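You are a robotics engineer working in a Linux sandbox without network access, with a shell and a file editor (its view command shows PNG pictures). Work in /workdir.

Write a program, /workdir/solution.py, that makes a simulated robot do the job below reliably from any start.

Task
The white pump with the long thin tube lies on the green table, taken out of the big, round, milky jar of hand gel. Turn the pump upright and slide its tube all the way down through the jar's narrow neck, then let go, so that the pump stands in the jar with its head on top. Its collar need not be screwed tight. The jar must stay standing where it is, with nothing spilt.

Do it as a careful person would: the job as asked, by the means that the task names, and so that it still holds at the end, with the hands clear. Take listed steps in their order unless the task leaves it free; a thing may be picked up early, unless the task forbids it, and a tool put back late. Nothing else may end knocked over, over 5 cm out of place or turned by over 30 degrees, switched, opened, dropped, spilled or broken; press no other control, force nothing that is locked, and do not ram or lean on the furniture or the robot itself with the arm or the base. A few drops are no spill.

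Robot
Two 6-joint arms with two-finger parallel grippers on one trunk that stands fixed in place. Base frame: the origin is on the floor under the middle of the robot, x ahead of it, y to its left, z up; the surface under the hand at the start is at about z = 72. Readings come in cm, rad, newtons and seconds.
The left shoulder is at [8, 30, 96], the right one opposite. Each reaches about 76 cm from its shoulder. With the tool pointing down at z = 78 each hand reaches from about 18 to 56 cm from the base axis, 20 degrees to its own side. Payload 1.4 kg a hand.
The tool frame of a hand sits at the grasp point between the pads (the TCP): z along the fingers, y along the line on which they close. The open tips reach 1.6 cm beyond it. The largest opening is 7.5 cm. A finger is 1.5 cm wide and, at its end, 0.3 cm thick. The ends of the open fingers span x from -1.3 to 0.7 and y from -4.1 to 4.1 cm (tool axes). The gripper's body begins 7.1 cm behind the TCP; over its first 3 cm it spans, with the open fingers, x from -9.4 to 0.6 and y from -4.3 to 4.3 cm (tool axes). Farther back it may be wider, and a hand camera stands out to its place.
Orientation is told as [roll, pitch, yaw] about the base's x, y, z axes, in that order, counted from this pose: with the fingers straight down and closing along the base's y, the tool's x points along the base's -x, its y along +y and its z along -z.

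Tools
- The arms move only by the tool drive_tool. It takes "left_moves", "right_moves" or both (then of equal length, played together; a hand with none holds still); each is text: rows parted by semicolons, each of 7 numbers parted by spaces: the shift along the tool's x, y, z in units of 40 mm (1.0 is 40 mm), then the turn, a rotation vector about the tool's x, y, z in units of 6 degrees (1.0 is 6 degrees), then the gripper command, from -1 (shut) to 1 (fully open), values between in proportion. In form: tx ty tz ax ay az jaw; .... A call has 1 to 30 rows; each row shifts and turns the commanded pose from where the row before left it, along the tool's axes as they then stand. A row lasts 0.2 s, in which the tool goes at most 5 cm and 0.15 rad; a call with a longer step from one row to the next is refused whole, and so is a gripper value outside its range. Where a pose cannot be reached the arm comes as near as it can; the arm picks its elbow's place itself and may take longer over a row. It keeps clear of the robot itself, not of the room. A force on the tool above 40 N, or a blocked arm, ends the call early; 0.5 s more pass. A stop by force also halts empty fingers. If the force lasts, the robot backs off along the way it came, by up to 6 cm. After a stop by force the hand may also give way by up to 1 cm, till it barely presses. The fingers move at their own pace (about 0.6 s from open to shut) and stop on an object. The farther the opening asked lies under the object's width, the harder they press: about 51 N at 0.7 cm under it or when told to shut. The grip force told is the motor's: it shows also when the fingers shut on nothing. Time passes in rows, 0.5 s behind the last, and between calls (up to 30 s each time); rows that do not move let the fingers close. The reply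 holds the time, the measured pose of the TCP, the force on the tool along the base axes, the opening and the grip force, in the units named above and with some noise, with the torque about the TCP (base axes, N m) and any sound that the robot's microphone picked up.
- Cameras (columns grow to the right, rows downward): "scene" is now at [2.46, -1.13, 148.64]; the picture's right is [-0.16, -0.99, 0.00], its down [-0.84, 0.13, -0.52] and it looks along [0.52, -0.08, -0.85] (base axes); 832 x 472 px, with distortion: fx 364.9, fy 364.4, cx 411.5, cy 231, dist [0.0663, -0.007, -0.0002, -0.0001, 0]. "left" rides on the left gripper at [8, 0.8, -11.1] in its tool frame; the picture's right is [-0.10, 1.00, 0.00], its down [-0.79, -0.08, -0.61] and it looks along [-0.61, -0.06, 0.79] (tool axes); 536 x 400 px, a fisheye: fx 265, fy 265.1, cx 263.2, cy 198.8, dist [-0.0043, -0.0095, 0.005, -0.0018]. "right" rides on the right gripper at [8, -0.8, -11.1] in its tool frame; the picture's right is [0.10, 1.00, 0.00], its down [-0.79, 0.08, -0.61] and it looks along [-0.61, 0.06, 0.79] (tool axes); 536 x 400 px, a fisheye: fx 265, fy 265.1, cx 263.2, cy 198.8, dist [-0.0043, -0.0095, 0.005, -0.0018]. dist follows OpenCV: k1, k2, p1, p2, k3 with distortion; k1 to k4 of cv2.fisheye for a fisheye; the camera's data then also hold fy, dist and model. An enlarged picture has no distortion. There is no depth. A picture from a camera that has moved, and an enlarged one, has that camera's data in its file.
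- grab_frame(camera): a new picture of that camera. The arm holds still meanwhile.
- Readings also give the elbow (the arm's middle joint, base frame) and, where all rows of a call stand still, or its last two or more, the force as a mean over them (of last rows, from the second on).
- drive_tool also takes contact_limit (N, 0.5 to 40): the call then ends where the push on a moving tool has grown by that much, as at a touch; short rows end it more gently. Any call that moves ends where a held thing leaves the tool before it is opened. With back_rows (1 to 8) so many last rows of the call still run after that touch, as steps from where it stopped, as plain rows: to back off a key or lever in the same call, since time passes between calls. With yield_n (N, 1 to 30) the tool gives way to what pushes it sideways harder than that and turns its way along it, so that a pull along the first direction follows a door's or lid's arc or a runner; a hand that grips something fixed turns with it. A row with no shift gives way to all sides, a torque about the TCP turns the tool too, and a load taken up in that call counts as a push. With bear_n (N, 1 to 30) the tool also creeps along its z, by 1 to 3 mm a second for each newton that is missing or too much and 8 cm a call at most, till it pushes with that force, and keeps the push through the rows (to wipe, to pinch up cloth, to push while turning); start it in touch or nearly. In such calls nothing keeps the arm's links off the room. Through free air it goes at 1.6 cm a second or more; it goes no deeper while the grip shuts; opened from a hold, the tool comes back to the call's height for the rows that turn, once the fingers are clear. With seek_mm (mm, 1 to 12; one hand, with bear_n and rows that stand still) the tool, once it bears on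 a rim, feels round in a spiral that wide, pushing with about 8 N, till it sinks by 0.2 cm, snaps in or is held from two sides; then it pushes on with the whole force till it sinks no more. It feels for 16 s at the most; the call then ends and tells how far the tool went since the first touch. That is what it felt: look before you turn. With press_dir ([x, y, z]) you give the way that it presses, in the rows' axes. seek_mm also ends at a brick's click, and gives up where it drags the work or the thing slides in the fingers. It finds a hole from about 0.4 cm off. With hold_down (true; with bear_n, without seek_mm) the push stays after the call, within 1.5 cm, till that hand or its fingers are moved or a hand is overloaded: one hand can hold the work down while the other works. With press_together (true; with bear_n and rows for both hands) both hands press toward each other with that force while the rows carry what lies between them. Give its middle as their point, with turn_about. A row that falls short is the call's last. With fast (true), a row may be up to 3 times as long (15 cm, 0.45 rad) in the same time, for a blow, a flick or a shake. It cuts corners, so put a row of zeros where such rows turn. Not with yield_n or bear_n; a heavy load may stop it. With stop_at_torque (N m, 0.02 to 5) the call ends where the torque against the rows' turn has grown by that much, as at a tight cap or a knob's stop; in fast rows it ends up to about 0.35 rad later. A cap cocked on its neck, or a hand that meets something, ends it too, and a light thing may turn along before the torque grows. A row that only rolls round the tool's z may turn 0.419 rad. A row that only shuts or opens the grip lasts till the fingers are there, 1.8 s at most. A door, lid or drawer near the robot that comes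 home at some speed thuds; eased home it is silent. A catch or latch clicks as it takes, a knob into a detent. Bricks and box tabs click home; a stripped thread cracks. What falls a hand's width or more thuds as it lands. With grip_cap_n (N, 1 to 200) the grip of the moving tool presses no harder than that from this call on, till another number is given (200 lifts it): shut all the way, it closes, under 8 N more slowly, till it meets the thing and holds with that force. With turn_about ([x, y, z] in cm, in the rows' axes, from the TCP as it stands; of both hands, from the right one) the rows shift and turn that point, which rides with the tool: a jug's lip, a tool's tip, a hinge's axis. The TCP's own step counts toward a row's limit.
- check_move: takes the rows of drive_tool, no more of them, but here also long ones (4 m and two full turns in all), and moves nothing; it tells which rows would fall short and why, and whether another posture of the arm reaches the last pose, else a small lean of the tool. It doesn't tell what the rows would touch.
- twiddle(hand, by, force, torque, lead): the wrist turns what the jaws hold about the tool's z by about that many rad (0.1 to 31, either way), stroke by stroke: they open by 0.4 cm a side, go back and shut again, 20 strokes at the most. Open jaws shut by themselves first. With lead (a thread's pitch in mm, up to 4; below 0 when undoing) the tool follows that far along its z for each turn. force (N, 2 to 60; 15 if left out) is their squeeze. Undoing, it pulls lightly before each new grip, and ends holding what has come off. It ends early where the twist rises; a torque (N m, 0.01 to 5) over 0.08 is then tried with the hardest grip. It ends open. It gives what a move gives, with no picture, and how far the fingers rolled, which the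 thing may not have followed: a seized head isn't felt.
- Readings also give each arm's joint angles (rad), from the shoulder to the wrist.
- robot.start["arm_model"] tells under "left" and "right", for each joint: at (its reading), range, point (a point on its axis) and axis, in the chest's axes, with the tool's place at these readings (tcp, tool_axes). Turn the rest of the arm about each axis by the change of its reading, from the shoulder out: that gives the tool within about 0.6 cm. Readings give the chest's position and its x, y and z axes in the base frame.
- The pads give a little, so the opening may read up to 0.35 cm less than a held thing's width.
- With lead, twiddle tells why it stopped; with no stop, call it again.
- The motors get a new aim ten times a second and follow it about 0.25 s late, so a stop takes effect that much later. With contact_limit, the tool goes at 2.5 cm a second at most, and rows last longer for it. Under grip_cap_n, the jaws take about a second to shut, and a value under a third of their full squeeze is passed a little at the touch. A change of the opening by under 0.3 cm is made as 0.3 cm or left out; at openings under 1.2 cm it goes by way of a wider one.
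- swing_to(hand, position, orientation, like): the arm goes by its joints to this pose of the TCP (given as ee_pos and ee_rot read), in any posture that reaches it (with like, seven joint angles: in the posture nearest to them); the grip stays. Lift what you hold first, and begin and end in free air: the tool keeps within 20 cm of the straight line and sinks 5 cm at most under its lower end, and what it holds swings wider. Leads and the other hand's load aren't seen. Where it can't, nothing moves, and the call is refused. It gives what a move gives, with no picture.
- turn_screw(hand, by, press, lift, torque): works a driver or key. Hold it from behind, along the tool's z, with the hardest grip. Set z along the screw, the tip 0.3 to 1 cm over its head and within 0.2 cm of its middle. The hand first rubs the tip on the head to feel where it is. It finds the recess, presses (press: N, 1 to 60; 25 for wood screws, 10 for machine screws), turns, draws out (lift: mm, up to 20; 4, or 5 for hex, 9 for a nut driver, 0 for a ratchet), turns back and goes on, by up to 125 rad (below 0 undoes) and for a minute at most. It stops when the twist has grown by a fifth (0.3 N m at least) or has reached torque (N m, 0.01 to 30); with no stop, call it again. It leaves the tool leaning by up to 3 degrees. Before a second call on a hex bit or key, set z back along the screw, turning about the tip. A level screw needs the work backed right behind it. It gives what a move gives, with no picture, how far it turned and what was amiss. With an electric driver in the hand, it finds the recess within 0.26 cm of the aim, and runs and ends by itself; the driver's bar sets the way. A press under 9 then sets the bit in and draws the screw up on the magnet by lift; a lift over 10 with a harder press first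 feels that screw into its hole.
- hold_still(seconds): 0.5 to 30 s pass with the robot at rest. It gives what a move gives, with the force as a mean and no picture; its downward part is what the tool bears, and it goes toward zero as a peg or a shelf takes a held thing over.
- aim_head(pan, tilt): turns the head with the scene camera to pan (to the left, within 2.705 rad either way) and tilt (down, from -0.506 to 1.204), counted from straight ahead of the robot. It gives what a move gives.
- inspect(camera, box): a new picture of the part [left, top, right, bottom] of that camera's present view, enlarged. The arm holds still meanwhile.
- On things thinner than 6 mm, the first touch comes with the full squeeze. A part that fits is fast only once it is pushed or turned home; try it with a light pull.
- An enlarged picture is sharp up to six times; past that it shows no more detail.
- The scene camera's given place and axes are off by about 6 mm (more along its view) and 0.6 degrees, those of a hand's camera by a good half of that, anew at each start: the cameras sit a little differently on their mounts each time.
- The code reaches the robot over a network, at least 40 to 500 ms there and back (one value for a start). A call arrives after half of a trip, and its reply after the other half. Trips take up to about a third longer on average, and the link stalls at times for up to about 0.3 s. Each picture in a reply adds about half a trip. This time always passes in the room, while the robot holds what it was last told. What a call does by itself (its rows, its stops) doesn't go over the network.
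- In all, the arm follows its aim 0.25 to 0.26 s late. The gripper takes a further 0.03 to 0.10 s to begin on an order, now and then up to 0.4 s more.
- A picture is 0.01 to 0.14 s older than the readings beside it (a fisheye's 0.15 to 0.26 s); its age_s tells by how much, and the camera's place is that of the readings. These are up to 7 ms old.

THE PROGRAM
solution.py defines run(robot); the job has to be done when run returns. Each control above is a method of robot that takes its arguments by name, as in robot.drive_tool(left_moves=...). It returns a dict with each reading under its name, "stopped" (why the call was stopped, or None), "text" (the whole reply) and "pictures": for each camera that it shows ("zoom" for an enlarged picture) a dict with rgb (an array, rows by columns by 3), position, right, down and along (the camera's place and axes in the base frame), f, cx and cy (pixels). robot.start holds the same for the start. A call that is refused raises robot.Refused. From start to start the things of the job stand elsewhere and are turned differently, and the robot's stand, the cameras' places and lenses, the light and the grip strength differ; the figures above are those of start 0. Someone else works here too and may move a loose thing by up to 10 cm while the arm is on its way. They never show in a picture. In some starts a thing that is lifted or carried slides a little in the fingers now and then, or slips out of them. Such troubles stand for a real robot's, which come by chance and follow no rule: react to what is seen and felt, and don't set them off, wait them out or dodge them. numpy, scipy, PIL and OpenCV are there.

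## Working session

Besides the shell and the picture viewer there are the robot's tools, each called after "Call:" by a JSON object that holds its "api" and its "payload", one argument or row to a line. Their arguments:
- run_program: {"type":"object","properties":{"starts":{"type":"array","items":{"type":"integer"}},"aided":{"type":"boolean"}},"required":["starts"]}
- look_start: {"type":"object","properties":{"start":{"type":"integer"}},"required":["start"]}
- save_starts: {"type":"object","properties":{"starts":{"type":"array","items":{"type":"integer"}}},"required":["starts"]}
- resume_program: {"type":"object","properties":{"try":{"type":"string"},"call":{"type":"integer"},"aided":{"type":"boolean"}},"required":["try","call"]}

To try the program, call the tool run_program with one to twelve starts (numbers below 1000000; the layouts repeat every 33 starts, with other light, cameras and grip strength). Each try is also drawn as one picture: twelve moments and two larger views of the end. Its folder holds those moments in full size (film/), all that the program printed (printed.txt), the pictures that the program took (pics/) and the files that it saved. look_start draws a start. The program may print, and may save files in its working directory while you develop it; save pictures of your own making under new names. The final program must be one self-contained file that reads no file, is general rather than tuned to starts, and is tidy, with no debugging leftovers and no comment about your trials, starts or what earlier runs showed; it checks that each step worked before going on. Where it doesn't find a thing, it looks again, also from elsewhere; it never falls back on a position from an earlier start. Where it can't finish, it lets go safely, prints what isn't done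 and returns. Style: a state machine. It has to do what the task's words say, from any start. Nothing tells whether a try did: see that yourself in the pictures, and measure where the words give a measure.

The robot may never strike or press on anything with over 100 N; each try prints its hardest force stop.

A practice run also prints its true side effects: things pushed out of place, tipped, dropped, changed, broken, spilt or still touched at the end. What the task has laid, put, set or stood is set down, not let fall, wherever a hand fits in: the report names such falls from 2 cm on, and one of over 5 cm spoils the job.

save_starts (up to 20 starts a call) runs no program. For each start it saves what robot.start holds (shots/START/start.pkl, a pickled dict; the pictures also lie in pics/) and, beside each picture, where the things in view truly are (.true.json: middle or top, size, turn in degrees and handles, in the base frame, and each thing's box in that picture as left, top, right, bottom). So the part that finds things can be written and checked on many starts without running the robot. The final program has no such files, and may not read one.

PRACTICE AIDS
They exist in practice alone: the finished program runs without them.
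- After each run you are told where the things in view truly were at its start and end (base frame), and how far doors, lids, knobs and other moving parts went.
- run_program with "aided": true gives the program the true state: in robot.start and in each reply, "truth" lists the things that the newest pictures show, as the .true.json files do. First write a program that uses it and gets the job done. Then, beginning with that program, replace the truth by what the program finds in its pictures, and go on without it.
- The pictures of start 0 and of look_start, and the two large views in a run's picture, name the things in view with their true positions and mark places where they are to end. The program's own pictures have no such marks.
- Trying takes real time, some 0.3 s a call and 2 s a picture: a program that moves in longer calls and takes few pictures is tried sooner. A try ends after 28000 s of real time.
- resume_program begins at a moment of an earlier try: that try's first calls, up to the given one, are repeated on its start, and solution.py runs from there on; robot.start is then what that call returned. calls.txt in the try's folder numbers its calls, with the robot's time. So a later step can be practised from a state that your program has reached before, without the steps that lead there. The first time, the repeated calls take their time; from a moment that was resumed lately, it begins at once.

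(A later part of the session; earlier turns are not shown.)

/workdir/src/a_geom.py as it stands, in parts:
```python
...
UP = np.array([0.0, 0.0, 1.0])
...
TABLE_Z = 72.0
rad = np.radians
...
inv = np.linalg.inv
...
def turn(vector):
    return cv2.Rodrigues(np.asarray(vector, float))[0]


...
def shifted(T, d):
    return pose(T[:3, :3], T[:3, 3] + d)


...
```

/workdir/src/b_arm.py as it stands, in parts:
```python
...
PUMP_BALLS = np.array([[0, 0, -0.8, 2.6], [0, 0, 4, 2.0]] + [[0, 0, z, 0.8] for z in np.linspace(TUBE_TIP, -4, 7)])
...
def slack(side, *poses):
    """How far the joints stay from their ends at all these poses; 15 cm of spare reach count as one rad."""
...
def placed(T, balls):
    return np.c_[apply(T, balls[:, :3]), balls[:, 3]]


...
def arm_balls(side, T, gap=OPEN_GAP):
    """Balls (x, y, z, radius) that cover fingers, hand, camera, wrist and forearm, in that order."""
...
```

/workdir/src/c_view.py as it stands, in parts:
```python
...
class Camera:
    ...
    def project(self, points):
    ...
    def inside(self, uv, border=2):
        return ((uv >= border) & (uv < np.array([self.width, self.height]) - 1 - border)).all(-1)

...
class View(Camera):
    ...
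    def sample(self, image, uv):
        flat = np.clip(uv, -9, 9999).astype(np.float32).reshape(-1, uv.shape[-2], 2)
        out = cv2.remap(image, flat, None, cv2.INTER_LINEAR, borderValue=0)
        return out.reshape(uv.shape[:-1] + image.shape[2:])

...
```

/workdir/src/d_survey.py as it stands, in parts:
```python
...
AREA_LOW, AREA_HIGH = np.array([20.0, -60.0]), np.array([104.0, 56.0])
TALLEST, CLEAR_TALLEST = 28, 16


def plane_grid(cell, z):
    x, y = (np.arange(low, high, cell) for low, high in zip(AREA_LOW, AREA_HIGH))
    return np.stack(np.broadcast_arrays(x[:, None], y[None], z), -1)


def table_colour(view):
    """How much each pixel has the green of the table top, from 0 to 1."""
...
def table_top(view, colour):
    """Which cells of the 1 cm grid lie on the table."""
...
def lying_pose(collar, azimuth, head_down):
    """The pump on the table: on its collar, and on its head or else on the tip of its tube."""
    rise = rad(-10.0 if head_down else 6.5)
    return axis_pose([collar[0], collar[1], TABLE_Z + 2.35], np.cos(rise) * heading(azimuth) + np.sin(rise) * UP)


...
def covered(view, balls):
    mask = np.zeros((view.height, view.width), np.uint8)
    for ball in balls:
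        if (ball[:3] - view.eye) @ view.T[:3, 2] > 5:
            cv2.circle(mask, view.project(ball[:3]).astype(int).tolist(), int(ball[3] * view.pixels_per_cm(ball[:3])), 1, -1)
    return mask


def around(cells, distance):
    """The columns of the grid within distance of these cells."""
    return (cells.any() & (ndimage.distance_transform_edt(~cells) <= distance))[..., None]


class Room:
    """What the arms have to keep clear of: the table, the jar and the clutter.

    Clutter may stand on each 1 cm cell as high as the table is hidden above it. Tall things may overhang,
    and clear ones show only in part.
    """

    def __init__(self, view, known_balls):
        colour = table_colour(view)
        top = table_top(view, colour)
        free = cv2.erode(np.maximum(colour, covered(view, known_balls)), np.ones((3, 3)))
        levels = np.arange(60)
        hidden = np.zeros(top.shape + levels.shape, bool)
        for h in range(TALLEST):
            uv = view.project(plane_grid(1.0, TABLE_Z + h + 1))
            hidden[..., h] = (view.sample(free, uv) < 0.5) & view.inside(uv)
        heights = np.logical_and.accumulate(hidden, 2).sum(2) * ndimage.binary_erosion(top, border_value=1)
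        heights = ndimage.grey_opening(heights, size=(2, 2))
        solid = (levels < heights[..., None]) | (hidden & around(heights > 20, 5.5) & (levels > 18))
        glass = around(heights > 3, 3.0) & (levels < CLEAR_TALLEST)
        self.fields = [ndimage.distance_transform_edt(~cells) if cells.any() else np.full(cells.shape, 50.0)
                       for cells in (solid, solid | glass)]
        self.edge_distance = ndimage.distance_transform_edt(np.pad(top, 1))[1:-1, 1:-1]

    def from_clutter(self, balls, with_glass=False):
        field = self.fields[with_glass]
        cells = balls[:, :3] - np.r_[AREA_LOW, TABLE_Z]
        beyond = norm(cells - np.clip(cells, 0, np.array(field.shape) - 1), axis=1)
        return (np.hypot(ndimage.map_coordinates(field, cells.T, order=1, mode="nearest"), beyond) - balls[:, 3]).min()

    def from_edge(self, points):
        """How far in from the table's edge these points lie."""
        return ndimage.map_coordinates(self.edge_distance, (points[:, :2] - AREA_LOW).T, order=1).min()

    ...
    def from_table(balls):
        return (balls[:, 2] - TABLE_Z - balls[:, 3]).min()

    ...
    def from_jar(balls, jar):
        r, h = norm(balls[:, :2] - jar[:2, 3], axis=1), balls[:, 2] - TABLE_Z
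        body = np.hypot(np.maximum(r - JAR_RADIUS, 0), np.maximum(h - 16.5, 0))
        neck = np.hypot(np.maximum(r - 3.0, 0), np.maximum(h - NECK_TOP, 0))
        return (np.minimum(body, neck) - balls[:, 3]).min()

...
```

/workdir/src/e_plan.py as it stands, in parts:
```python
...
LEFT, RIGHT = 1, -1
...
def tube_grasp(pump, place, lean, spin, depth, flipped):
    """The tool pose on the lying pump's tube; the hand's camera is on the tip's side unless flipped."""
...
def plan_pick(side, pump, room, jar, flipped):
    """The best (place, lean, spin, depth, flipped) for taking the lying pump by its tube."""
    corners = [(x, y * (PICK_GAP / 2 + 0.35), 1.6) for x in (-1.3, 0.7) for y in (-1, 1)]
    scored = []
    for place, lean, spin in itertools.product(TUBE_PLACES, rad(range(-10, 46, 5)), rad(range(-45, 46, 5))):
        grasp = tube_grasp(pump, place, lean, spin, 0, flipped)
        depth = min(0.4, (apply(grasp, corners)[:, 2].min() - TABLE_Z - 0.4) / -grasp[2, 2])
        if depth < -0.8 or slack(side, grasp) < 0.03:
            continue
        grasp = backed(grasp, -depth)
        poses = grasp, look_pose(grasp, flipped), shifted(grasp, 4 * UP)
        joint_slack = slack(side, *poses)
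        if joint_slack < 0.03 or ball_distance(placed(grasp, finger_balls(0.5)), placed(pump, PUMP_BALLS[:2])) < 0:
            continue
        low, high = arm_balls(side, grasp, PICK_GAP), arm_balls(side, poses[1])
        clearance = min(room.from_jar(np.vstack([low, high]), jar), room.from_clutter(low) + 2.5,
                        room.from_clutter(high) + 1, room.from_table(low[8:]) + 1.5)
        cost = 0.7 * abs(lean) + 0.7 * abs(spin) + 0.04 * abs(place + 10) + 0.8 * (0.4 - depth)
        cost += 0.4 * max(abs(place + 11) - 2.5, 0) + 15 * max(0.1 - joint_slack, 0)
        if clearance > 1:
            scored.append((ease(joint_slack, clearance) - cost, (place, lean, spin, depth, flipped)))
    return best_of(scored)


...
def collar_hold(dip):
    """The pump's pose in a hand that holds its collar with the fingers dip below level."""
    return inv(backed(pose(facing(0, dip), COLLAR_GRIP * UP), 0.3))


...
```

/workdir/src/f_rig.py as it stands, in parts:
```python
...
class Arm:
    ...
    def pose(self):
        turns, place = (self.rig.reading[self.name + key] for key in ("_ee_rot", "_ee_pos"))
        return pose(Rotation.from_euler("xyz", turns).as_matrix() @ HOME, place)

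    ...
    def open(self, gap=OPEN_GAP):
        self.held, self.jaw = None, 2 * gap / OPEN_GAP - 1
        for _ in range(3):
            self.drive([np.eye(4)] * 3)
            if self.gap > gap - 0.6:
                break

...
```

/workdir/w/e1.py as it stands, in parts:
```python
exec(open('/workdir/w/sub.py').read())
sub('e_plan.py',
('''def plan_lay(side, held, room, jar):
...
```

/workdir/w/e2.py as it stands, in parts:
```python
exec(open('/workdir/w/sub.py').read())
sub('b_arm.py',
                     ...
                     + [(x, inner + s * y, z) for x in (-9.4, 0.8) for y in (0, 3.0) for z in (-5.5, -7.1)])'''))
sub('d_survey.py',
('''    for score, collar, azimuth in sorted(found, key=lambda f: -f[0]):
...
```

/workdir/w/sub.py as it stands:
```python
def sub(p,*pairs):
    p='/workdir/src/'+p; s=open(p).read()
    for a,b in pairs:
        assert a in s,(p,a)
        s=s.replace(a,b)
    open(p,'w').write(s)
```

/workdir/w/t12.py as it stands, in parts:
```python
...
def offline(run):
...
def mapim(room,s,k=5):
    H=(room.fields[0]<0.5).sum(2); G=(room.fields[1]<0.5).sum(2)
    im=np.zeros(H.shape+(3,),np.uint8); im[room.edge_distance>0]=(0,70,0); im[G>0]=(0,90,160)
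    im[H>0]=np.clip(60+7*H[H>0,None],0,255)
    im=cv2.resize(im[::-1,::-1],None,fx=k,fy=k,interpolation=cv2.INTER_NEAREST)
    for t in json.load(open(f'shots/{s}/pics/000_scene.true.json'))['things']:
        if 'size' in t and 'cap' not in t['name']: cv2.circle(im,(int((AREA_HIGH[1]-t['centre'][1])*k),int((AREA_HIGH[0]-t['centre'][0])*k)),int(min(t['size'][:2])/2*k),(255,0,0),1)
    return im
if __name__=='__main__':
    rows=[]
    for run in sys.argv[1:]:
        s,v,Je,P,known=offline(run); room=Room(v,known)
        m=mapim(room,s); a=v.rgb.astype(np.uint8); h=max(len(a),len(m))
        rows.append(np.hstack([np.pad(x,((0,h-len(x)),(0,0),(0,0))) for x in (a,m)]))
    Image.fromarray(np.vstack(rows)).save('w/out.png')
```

```bash
cd /workdir && grep -H " check P" runs/0{18,19,20,21,23,24,25}_*/dbg.txt | sed 's/runs\///; s/\/dbg.txt://' | awk '{$2="";$3="";$4="";$5=""; print}' | sed 's/d=\[.*deg//' | cut -c1-170
```

```text
018_start10     m=0.63  per [0.59 0.65] head 0.56 rel [-0.07 0.04 20.7 ] [-0.01 -0. ] ERR [-0.07 0.04 0.1 ] [-0.01 -0. ] 2.9s
018_start15     m=0.69  per [0.7 0.63] head 0.55 rel [ 0.16 -0.04 20.59] [ 0.01 -0.01] ERR [ 0.16 -0.04 -0.01] [ 0.01 -0.01] 2.5s
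018_start18     m=0.69  per [0.77 0.55] head 0.56 rel [ 0.09 -0.01 20.65] [ 0.01 -0.01] ERR [ 0.09 -0.01 0.05] [ 0.01 -0.01] 3.0s
018_start20     m=0.69  per [0.69 0.66] head 0.62 rel [-0.09 -0.02 20.66] [ 0.01 -0. ] ERR [-0.09 -0.02 0.06] [ 0.01 -0. ] 3.0s
018_start29     m=0.74  per [0.77 0.68] head 0.64 rel [ 0.07 -0.02 20.62] [ 0.01 -0. ] ERR [ 0.07 -0.02 0.02] [ 0.01 -0. ] 2.8s
018_start30     m=0.61  per [0.68 0.48] head 0.54 rel [ 0.11 -0.03 20.47] [ 0.02 -0. ] ERR [ 0.11 -0.03 -0.13] [ 0.02 -0. ] 2.7s
019_start0     m=0.69  per [0.77 0.56] head 0.59 rel [ 0.1 -0.08 20.54] [ 0.01 -0.01] ERR [ 0.1 -0.08 -0.06] [ 0.01 -0.01] 2.3s
019_start19     m=0.66  per [0.74 0.53] head 0.55 rel [ 0.06 -0.05 20.62] [ 0.01 -0. ] ERR [ 0.06 -0.05 0.02] [ 0.01 -0. ] 2.5s
019_start2     m=0.66  per [0.73 0.56] head 0.55 rel [ 0.16 -0.09 20.43] [-0. -0.] ERR [ 0.16 -0.09 -0.17] [-0. -0.] 2.6s
019_start3     m=0.68  per [0.7 0.63] head 0.63 rel [-0.06 0.08 20.75] [-0.01 -0. ] ERR [-0.06 0.08 0.15] [-0.01 -0. ] 2.2s
019_start4     m=0.62  per [0.72 0.46] head 0.54 rel [ 0.1 -0.03 20.71] [0. 0.] ERR [ 0.1 -0.03 0.11] [0. 0.] 2.2s
019_start5     m=0.59  per [0.72 0.42] head 0.55 rel [ 0.11 -0.05 20.51] [ 0.01 -0. ] ERR [ 0.11 -0.05 -0.09] [ 0.01 -0. ] 2.5s
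019_start7     m=0.62  per [0.68 0.52] head 0.57 rel [ 0.03 0.02 20.51] [ 0.02 -0.01] ERR [ 0.03 0.02 -0.09] [ 0.02 -0.01] 2.4s
019_start8     m=0.67  per [0.79 0.51] head 0.63 rel [ 0.1 -0.03 20.52] [ 0.01 -0. ] ERR [ 0.1 -0.03 -0.08] [ 0.01 -0. ] 2.4s
020_start42     m=0.71  per [0.73 0.66] head 0.58 rel [ 0.01 -0.06 20.75] [-0. -0.01] ERR [ 0.01 -0.06 0.15] [-0. -0.01] 2.6s
020_start44     m=0.62  per [0.67 0.53] head 0.54 rel [ 0.04 -0.05 20.71] [ 0.01 -0.01] ERR [ 0.04 -0.05 0.11] [ 0.01 -0.01] 2.7s
020_start45     m=0.73  per [0.75 0.68] head 0.65 rel [ 0.03 -0.05 20.56] [ 0. -0.01] ERR [ 0.03 -0.05 -0.04] [ 0. -0.01] 2.4s
020_start46     m=0.73  per [0.77 0.66] head 0.64 rel [-0.01 0.01 20.72] [-0. -0.] ERR [-0.01 0.01 0.12] [-0. -0.] 3.8s
020_start47     m=0.63  per [0.66 0.56] head 0.53 rel [ 0.11 -0.07 20.34] [ 0.01 -0.01] ERR [ 0.11 -0.07 -0.26] [ 0.01 -0.01] 2.4s
020_start50     m=0.64  per [0.76 0.47] head 0.57 rel [ 0.08 -0.02 20.64] [ 0.01 -0. ] ERR [ 0.08 -0.02 0.04] [ 0.01 -0. ] 2.6s
020_start56     m=0.71  per [0.74 0.62] head 0.59 rel [ 0.08 -0.06 20.58] [ 0.01 -0. ] ERR [ 0.08 -0.06 -0.02] [ 0.01 -0. ] 2.9s
020_start57     m=0.58  per [0.75 0.34] head 0.52 rel [ 0.1 -0.02 20.6 ] [0.01 0.01] ERR [ 0.1 -0.02 0. ] [0.01 0.01] 2.4s
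020_start58     m=0.73  per [0.77 0.65] head 0.61 rel [-0.02 -0.01 20.78] [ 0. -0.01] ERR [-0.02 -0.01 0.18] [ 0. -0.01] 3.2s
020_start59     m=0.61  per [0.68 0.5 ] head 0.54 rel [ 0.04 0.04 20.5 ] [ 0.01 -0.01] ERR [ 0.04 -0.06 -0.1 ] [ 0.01 -0.01] 2.8s
020_start60     m=0.72  per [0.74 0.67] head 0.61 rel [ 0.03 -0.02 20.78] [ 0. -0.] ERR [ 0.03 -0.02 0.18] [ 0. -0.] 2.6s
020_start65     m=0.57  per [0.63 0.46] head 0.51 rel [ 0.09 -0.03 20.62] [0. 0.] ERR [ 0.09 -0.03 0.02] [0. 0.] 2.5s
021_start0     m=0.66  per [0.69 0.6 ] head 0.57 rel [ 1.01 0.27 20.79] [0.33 0.13] ERR [-0. -0.11 -0.17] [-0. -0.01] 2.4s
021_start0     m=0.66  per [0.69 0.57] head 0.55 rel [-0.12 0.94 20.87] [-0.08 0.34] ERR [ 0.14 -0.12 -0.09] [ 0.01 -0. ] 2.3s
021_start0     m=0.70  per [0.77 0.6 ] head 0.63 rel [ 0.07 -0.1 20.59] [ 0. -0.01] ERR [ 0.07 -0.1 -0.01] [ 0. -0.01] 2.1s
021_start2     m=0.62  per [0.73 0.46] head 0.52 rel [ 0.12 -0.06 20.56] [ 0.01 -0.01] ERR [ 0.12 -0.06 -0.04] [ 0.01 -0.01] 2.4s
021_start5     m=0.59  per [0.72 0.41] head 0.54 rel [ 0.12 -0.06 20.49] [ 0.01 -0.01] ERR [ 0.12 -0.06 -0.11] [ 0.01 -0.01] 2.5s
021_start7     m=0.62  per [0.61 0.59] head 0.62 rel [ 0.05 0.04 20.58] [-0. -0.] ERR [ 0.05 0.04 -0.02] [-0. -0.] 2.0s
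021_start8     m=0.68  per [0.71 0.61] head 0.63 rel [ 0.02 -0.01 20.62] [ 0.01 -0. ] ERR [ 0.02 -0.01 0.02] [ 0.01 -0. ] 2.5s
023_start0     m=0.61  per [0.68 0.48] head 0.51 rel [ 1.28 0.24 20.79] [0.34 0.08] ERR [ 0.01 -0.09 -0.26] [-0. -0.01] 3.3s
023_start0     m=0.61  per [0.76 0.42] head 0.58 rel [ 0.09 -0.1 20.54] [ 0.01 -0.01] ERR [ 0.09 -0.1 -0.06] [ 0.01 -0.01] 3.1s
023_start1     m=0.55  per [0.6 0.46] head 0.50 rel [ 0.02 -0.02 20.45] [ 0.02 -0.01] ERR [ 0.02 -0.02 -0.15] [ 0.02 -0.01] 2.6s
023_start10     m=0.62  per [0.61 0.61] head 0.56 rel [-0.01 0.02 20.48] [ 0.01 -0.01] ERR [-0.01 0.02 -0.12] [ 0.01 -0.01] 3.0s
023_start11     m=0.69  per [0.67 0.67] head 0.57 rel [ 0.18 -0.06 20.62] [0. 0.] ERR [ 0.18 -0.06 0.02] [0. 0.] 3.1s
023_start15     m=0.71  per [0.75 0.62] head 0.62 rel [ 0.14 -0.03 20.62] [ 0.01 -0. ] ERR [ 0.14 -0.03 0.02] [ 0.01 -0. ] 3.4s
023_start3     m=0.70  per [0.66 0.71] head 0.59 rel [ 0.7 -1.76 20.9 ] [ 0.15 -0.36] ERR [-0.02 0. -0.13] [-0.01 -0.01] 3.0s
023_start3     m=0.66  per [0.68 0.62] head 0.55 rel [-1.04 -1.57 20.84] [-0.22 -0.32] ERR [ 0.1 -0.04 -0.2 ] [ 0.01 -0. ] 2.2s
023_start3     m=0.76  per [0.76 0.72] head 0.61 rel [ 0.04 -0.08 20.64] [-0. -0.02] ERR [ 0.04 -0.08 0.04] [-0. -0.02] 2.8s
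023_start6     m=0.65  per [0.67 0.6 ] head 0.52 rel [ 1.08 1.32 20.79] [0.25 0.31] ERR [-0.19 -0.12 -0.19] [-0.01 0.01] 3.2s
023_start6     m=0.67  per [0.7 0.59] head 0.58 rel [ 0.01 -0. 20.53] [0.01 0. ] ERR [ 0.01 -0. -0.07] [0.01 0. ] 3.4s
023_start9     m=0.74  per [0.75 0.69] head 0.62 rel [ 0.05 -0.07 20.71] [ 0. -0.01] ERR [ 0.05 -0.07 0.11] [ 0. -0.01] 3.7s
024_start2     m=0.71  per [0.75 0.64] head 0.56 rel [ 0.12 -0.1 20.52] [ 0. -0.01] ERR [ 0.12 -0.1 -0.08] [ 0. -0.01] 1.6s
024_start29     m=0.71  per [0.74 0.63] head 0.62 rel [ 0.06 -0.07 20.61] [ 0. -0.01] ERR [ 0.06 -0.07 0.01] [ 0. -0.01] 1.7s
024_start3     m=0.30  per [0.14 0.47] head 0.36 rel [ 2.98 -1.73 19.3 ] [ 0.29 -0.3 ] ERR [ 9.72 1.36 16.9 ] [-0.69 -0.47] 2.7s
024_start3     m=0.25  per [0.15 0.35] head 0.22 rel [ 2.52 -1.52 19.65] [ 0.33 -0.31] 2.7s
024_start3     m=0.68  per [0.65 0.68] head 0.57 rel [-0.02 0.01 20.79] [-0. 0.] ERR [-0.02 0.01 0.19] [-0. 0.] 2.2s
024_start5     m=0.64  per [0.64 0.6 ] head 0.57 rel [-1.05 0.8 20.54] [-0.29 0.24] ERR [ 0.33 -0.3 -0.44] [ 0.01 -0. ] 1.6s
024_start5     m=0.64  per [0.74 0.49] head 0.58 rel [ 0.11 -0.09 20.56] [ 0. -0.01] ERR [ 0.11 -0.09 -0.04] [ 0. -0.01] 1.8s
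025_start2     m=0.64  per [0.73 0.51] head 0.56 rel [ 0.15 -0.07 20.5 ] [ 0.01 -0.01] ERR [ 0.15 -0.07 -0.1 ] [ 0.01 -0.01] 1.4s
025_start29     m=0.67  per [0.71 0.59] head 0.58 rel [ 0.11 -0. 20.49] [ 0.02 -0.01] ERR [ 0.01 -0. -0.11] [ 0.02 -0.01] 1.6s
025_start5     m=0.66  per [0.76 0.51] head 0.61 rel [ 0.23 -0.1 20.41] [ 0.01 -0.01] ERR [ 0.23 -0.1 -0.19] [ 0.01 -0.01] 1.7s
```

```bash
cd /workdir && cp -r src w/src_before_026 && python3 - <<'P'
exec(open('w/sub.py').read())
sub('d_survey.py',
('''class Room:
    """What the arms have to keep clear of: the table, the jar and the clutter.

    Clutter may stand on each 1 cm cell as high as the table is hidden above it. Tall things may overhang,
    and clear ones show only in part.
    """

    def __init__(self, view, known_balls):
        colour = table_colour(view)
        top = table_top(view, colour)
        free = cv2.erode(np.maximum(colour, covered(view, known_balls)), np.ones((3, 3)))
        levels = np.arange(60)
        hidden = np.zeros(top.shape + levels.shape, bool)
        for h in range(TALLEST):
            uv = view.project(plane_grid(1.0, TABLE_Z + h + 1))
            hidden[..., h] = (view.sample(free, uv) < 0.5) & view.inside(uv)
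        heights = np.logical_and.accumulate(hidden, 2).sum(2) * ndimage.binary_erosion(top, border_value=1)
        heights = ndimage.grey_opening(heights, size=(2, 2))
        solid = (levels < heights[..., None]) | (hidden & around(heights > 20, 5.5) & (levels > 18))
        glass = around(heights > 3, 3.0) & (levels < CLEAR_TALLEST)
''','''def hidden_cells(view, free, top):
    """Which cells over the table lie in front of something that isn't free, and how high they do so on each column."""
    hidden = np.zeros(top.shape + (60,), bool)
    for h in range(TALLEST):
        uv = view.project(plane_grid(1.0, TABLE_Z + h + 1))
        hidden[..., h] = (view.sample(free, uv) < 0.5) & view.inside(uv)
    return hidden, ndimage.grey_opening(np.logical_and.accumulate(hidden, 2).sum(2) * top, size=(2, 2))


class Room:
    """What the arms have to keep clear of: the table, the jar and the clutter.

    Clutter may stand on each 1 cm cell as high as the table is hidden above it. Tall things may overhang,
    and clear ones show mainly by their edges.
    """

    def __init__(self, view, known_balls):
        colour, known = table_colour(view), covered(view, known_balls)
        top = table_top(view, colour)
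        free = cv2.erode(np.maximum(colour, known), np.ones((3, 3)))
        hidden, heights = hidden_cells(view, free, ndimage.binary_erosion(top, border_value=1))
        levels = np.arange(hidden.shape[2])
        solid = (levels < heights[..., None]) | (hidden & around(heights > 20, 5.5) & (levels > 18))
        inland = ndimage.binary_erosion(top, iterations=3, border_value=1)
        edges = (view.tensor[..., 0] + view.tensor[..., 2] > (EK * view.grain) ** 2) & (known == 0)
        streaked = cv2.morphologyEx(edges.astype(np.uint8), cv2.MORPH_CLOSE, np.ones((CK, CK)))
        clear_heights = hidden_cells(view, np.maximum(1.0 - streaked, known), inland)[1]
        glass = (around(heights > 3, 3.0) | around(clear_heights > 6, 1.5)) & (levels < CLEAR_TALLEST)
'''),
('TALLEST, CLEAR_TALLEST = 28, 16','TALLEST, CLEAR_TALLEST = 28, 16\nEK,CK=3,13'))
P
sed -i 's/np.hstack(\[np.pad(x,((0,h-len(x)),(0,0),(0,0))) for x in (a,m)\])/np.hstack([np.pad(x,((0,h-len(x)),(0,0),(0,0))) for x in (a,m)])/; s/s,v,Je,P,known=offline(run); room=Room(v,known)$/s,v,Je,P,known=offline(run); room=Room(v,known); print(v.grain); e=(v.tensor[...,0]+v.tensor[...,2]>(EK*v.grain)**2); v.rgb[e,0]=255; v.rgb[e,1]*=0.5/' w/t12.py && python3 w/t12.py 023_start12 023_start16 024_start3
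```

```text
0.6493591070175171
0.8983260989189148
0.8716141581535339
```

View /workdir/w/out.png

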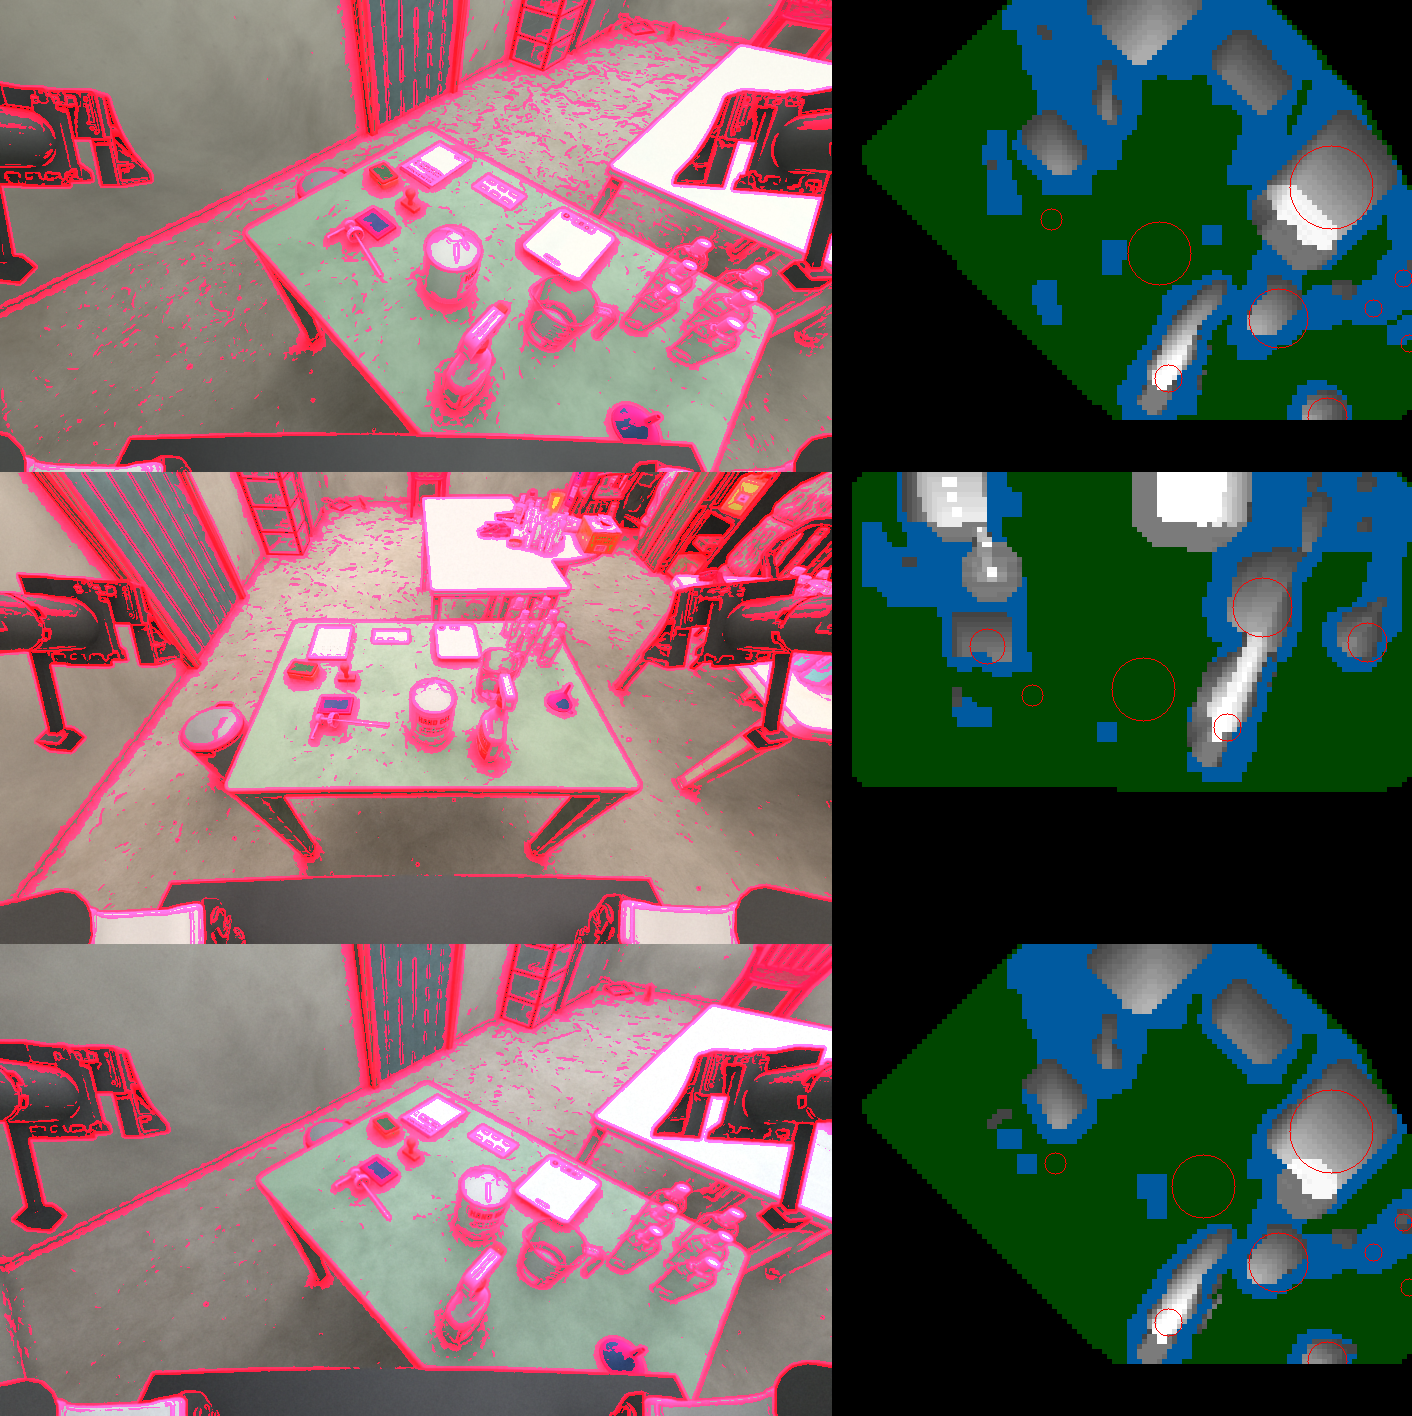

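```bash
cd /workdir && sed -i 's/^EK,CK=3,13/EK,CK=5.5,17/' src/d_survey.py && cat > w/t13.py <<'P'
exec(open('/workdir/w/t12.py').read().split("if __name__=='__main__':")[0])
ims=[]
for run in sys.argv[1:]:
    s,v,Je,P,known=offline(run); room=Room(v,known); m=mapim(room,s,3); cv2.putText(m,run,(5,245),0,0.5,(255,255,0)); ims.append(m)
while len(ims)%4: ims.append(ims[0]*0)
Image.fromarray(np.vstack([np.hstack(ims[i:i+4]) for i in range(0,len(ims),4)])).save('w/out.png')
P
python3 w/t13.py $(ls runs | grep -E '^(020|023)')
```

```text
(no output)
```

View /workdir/w/out.png

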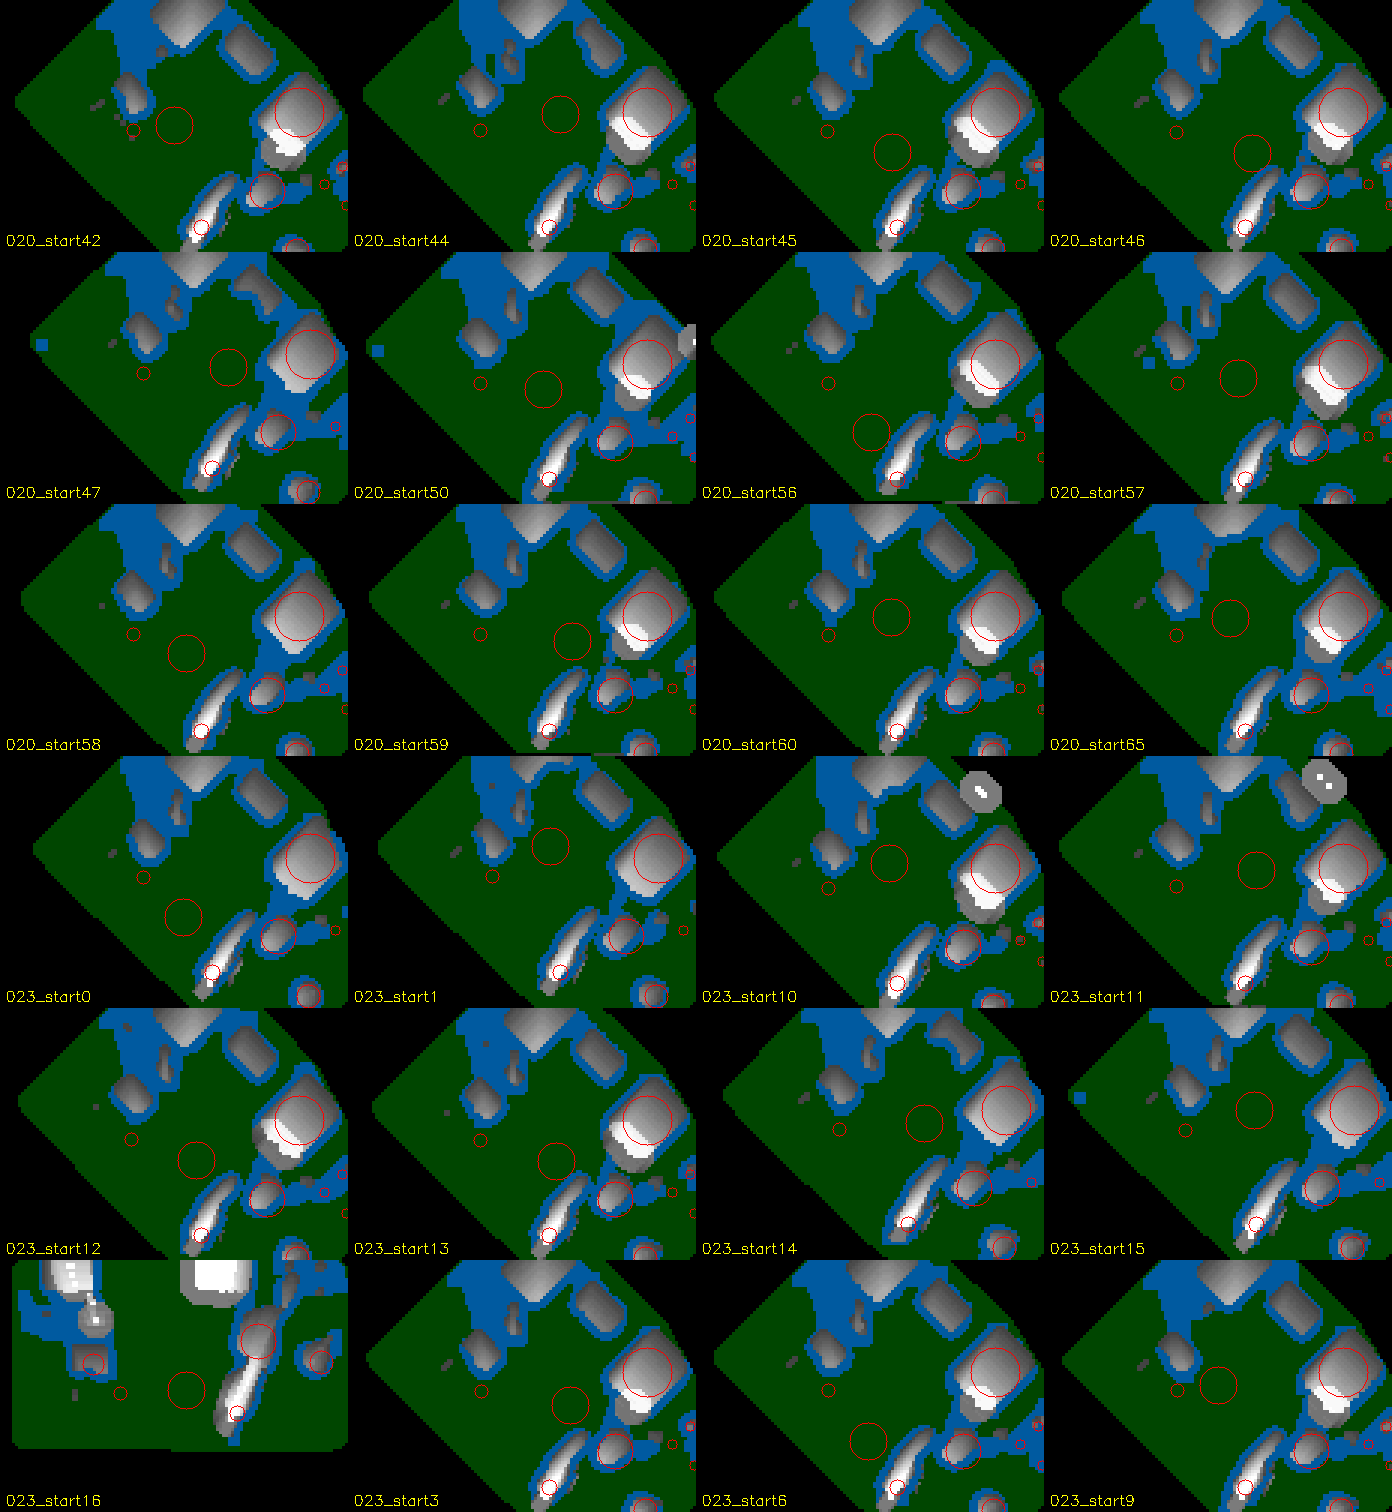

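```bash
cd /workdir && cat > w/t14.py <<'P'
exec(open('/workdir/w/t12.py').read().split("if __name__=='__main__':")[0])
def options(side, held, room, jar):
    scored=[]
    for collar, azimuth in itertools.product(plane_grid(4.0, TABLE_Z).reshape(-1, 3), rad(range(0, 360, 20))):
        pump = lying_pose(collar, azimuth, True)
        balls = placed(pump, PUMP_BALLS)
        free = min(room.from_edge(balls) - 4, room.from_clutter(balls, True), room.from_jar(balls, jar) - 1)
        if free < 1: continue
        rolls = [pump @ pose(turn(UP * roll), 0) @ inv(held) for roll in rad(range(0, 360, 15))]
        for T in (T for T in rolls if T[2, 2] < -0.4 and abs(T[2, 1]) < 0.4):
            over = shifted(T, 6 * UP)
            joint_slack = slack(side, T, over)
            if joint_slack > 0.03:
                balls = arm_balls(side, T)
                clearance = min(free, room.from_clutter(balls, True), room.from_jar(balls, jar), room.from_table(balls[8:]) + 2)
                handy = slack(LEFT, tube_grasp(pump, -11, rad(10), 0, 0, False))
                scored.append((clearance,joint_slack,handy,collar[0],collar[1],np.degrees(azimuth),T[2,1]))
    return np.array(scored)
for run in sys.argv[1:]:
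    s,v,Je,P,known=offline(run); room=Room(v,known)
    print(run,Je[:2,3])
    tubeheld=inv(tube_grasp(P,-11,0,0,0.2,False))@P
    for name,held in (('collar',collar_hold(rad(15))),('tube',tubeheld)):
        t=time.time(); o=options(RIGHT,held,room,Je); g=o[o[:,0]>0.5]; h=g[g[:,2]>0.05]
        print(name,len(o),len(g),len(h),'%.1fs'%(time.time()-t)); print(h[np.argsort(-h[:,0])][:4])
P
python3 w/t14.py 023_start12 023_start16 023_start6 023_start0 023_start1
```

```text
023_start12 [53.18 -9.54]
collar 48 17 0 1.6s
[]
tube 37 4 3 1.6s
[[ 1.8   0.15  0.72 44.    4.   20.   -0.12]
 [ 1.61  0.21  0.08 44.   12.   80.   -0.37]
 [ 0.54  0.14  0.51 48.    4.   20.    0.13]]
023_start16 [61.01 -6.22]
collar 38 19 0 1.6s
[]
tube 45 41 1 1.7s
[[ 1.75  0.21  0.06 48.    8.   80.   -0.33]]
023_start6 [43.38 -1.36]
collar 90 10 0 1.6s
[]
tube 51 10 0 1.6s
[]
023_start0 [49.54 -5.97]
collar 52 4 0 1.6s
[]
tube 33 0 0 1.6s
[]
023_start1 [ 72.46 -10.7 ]
collar 181 49 0 1.7s
[]
tube 185 76 8 1.6s
[[  2.61   0.08   0.12  48.    -8.   280.     0.1 ]
 [  1.7    0.2    0.06  48.     8.    80.    -0.32]
 [  1.69   0.23   0.25  52.     0.     0.     0.27]
 [  1.33   0.16   0.51  48.     4.    20.     0.18]]
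```

```bash
cd /workdir && python3 - <<'P'
exec(open('w/sub.py').read())
sub('d_survey.py',('\nEK,CK=5.5,17',''),('(EK * view.grain)','(5.5 * view.grain)'),('(CK, CK)','(17, 17)'))
sub('e_plan.py',
('''        clearance = min(room.from_jar(np.vstack([low, high]), jar), room.from_clutter(low) + 2.5,
                        room.from_clutter(high) + 1, room.from_table(low[8:]) + 1.5)
''','''        clearance = min(room.from_jar(np.vstack([low, high]), jar), room.from_clutter(low) + 2.5,
                        room.from_clutter(low[2:4], True) + 2.5, room.from_clutter(low[6:], True) + 2.5,
                        room.from_clutter(high) + 1, room.from_table(low[8:]) + 1.5)
'''))
P
cat > w/t15.py <<'P'
exec(open('/workdir/w/t12.py').read().split("if __name__=='__main__':")[0])
from multiprocessing import Pool
old={}; exec(''.join(open(f).read() for f in sorted(glob.glob('/workdir/w/src_before_026/[a-y]_*.py'))),old)
def one(run):
    s,v,Je,P,known=offline(run); out=[]
    for ns in (old,globals()):
        room=ns['Room'](v,known)
        g=ns['plan_pick'](LEFT,P,room,Je,False); pi=ns['plan_insertion']([collar_hold(d) for d in rad(range(-15,31,5))],room,Je,v.eye)
        hk=ns['plan_hook'](pi[0],room,Je,pi[1],np.zeros(3))
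        out.append(('%5.1f %3.0f %3.0f %4.1f'%(g[0],np.degrees(g[1]),np.degrees(g[2]),g[3]) if g else 'NONE')+' dip %3.0f az %3.0f hook %4.0f'%(np.degrees(-np.arcsin(pi[0][2,2])),np.degrees(pi[1]),np.degrees(hk-pi[1])))
    return s,out
runs={}
for p in sorted(glob.glob('runs/0*/log.pkl')):
    r=p.split('/')[1]
    if int(r[:3])>=15: runs[int(r.split('start')[1])%33]=r
if __name__=='__main__':
    with Pool(2) as p:
        for s,o in p.imap(one,[runs[k] for k in sorted(runs)]): print(s,o[0],'|','same' if o[0]==o[1] else o[1],flush=True)
P
export OMP_NUM_THREADS=1 OPENBLAS_NUM_THREADS=1; python3 w/t15.py
```

```text
0 -11.0  15 -45  0.4 dip  30 az  63 hook    0 | -11.0  20 -45  0.4 dip  30 az  63 hook    0
1 -11.0  20 -45  0.4 dip   0 az  41 hook    0 | -13.5  45 -25  0.4 dip   0 az  41 hook    0
2 -11.0  20 -30  0.4 dip   5 az  78 hook    0 | -11.0  20 -45  0.4 dip   5 az  78 hook    0
3 -11.0   5 -45  0.4 dip  30 az  45 hook    0 | -13.5  45 -15  0.4 dip  30 az  45 hook    0
4 -11.0   5 -45  0.4 dip   5 az  48 hook    0 | -13.5  35 -45  0.4 dip   0 az  48 hook    0multiprocessing.pool.RemoteTraceback: 
"""
Traceback (most recent call last):
  File "/workdir/w/t15.py", line 5, in one
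    s,v,Je,P,known=offline(run); out=[]
                   ~~~~~~~^^^^^
  File "<string>", line 7, in offline
  File "<string>", line 181, in placed
  File "<string>", line 67, in apply
TypeError: 'NoneType' object is not subscriptable
"""

The above exception was the direct cause of the following exception:

Traceback (most recent call last):
  File "/workdir/w/t15.py", line 18, in <module>
    for s,o in p.imap(one,[runs[k] for k in sorted(runs)]): print(s,o[0],'|','same' if o[0]==o[1] else o[1],flush=True)
               ~~~~~~^^^^^^^^^^^^^^^^^^^^^^^^^^^^^^^^^^^^^
TypeError: 'NoneType' object is not subscriptable
```

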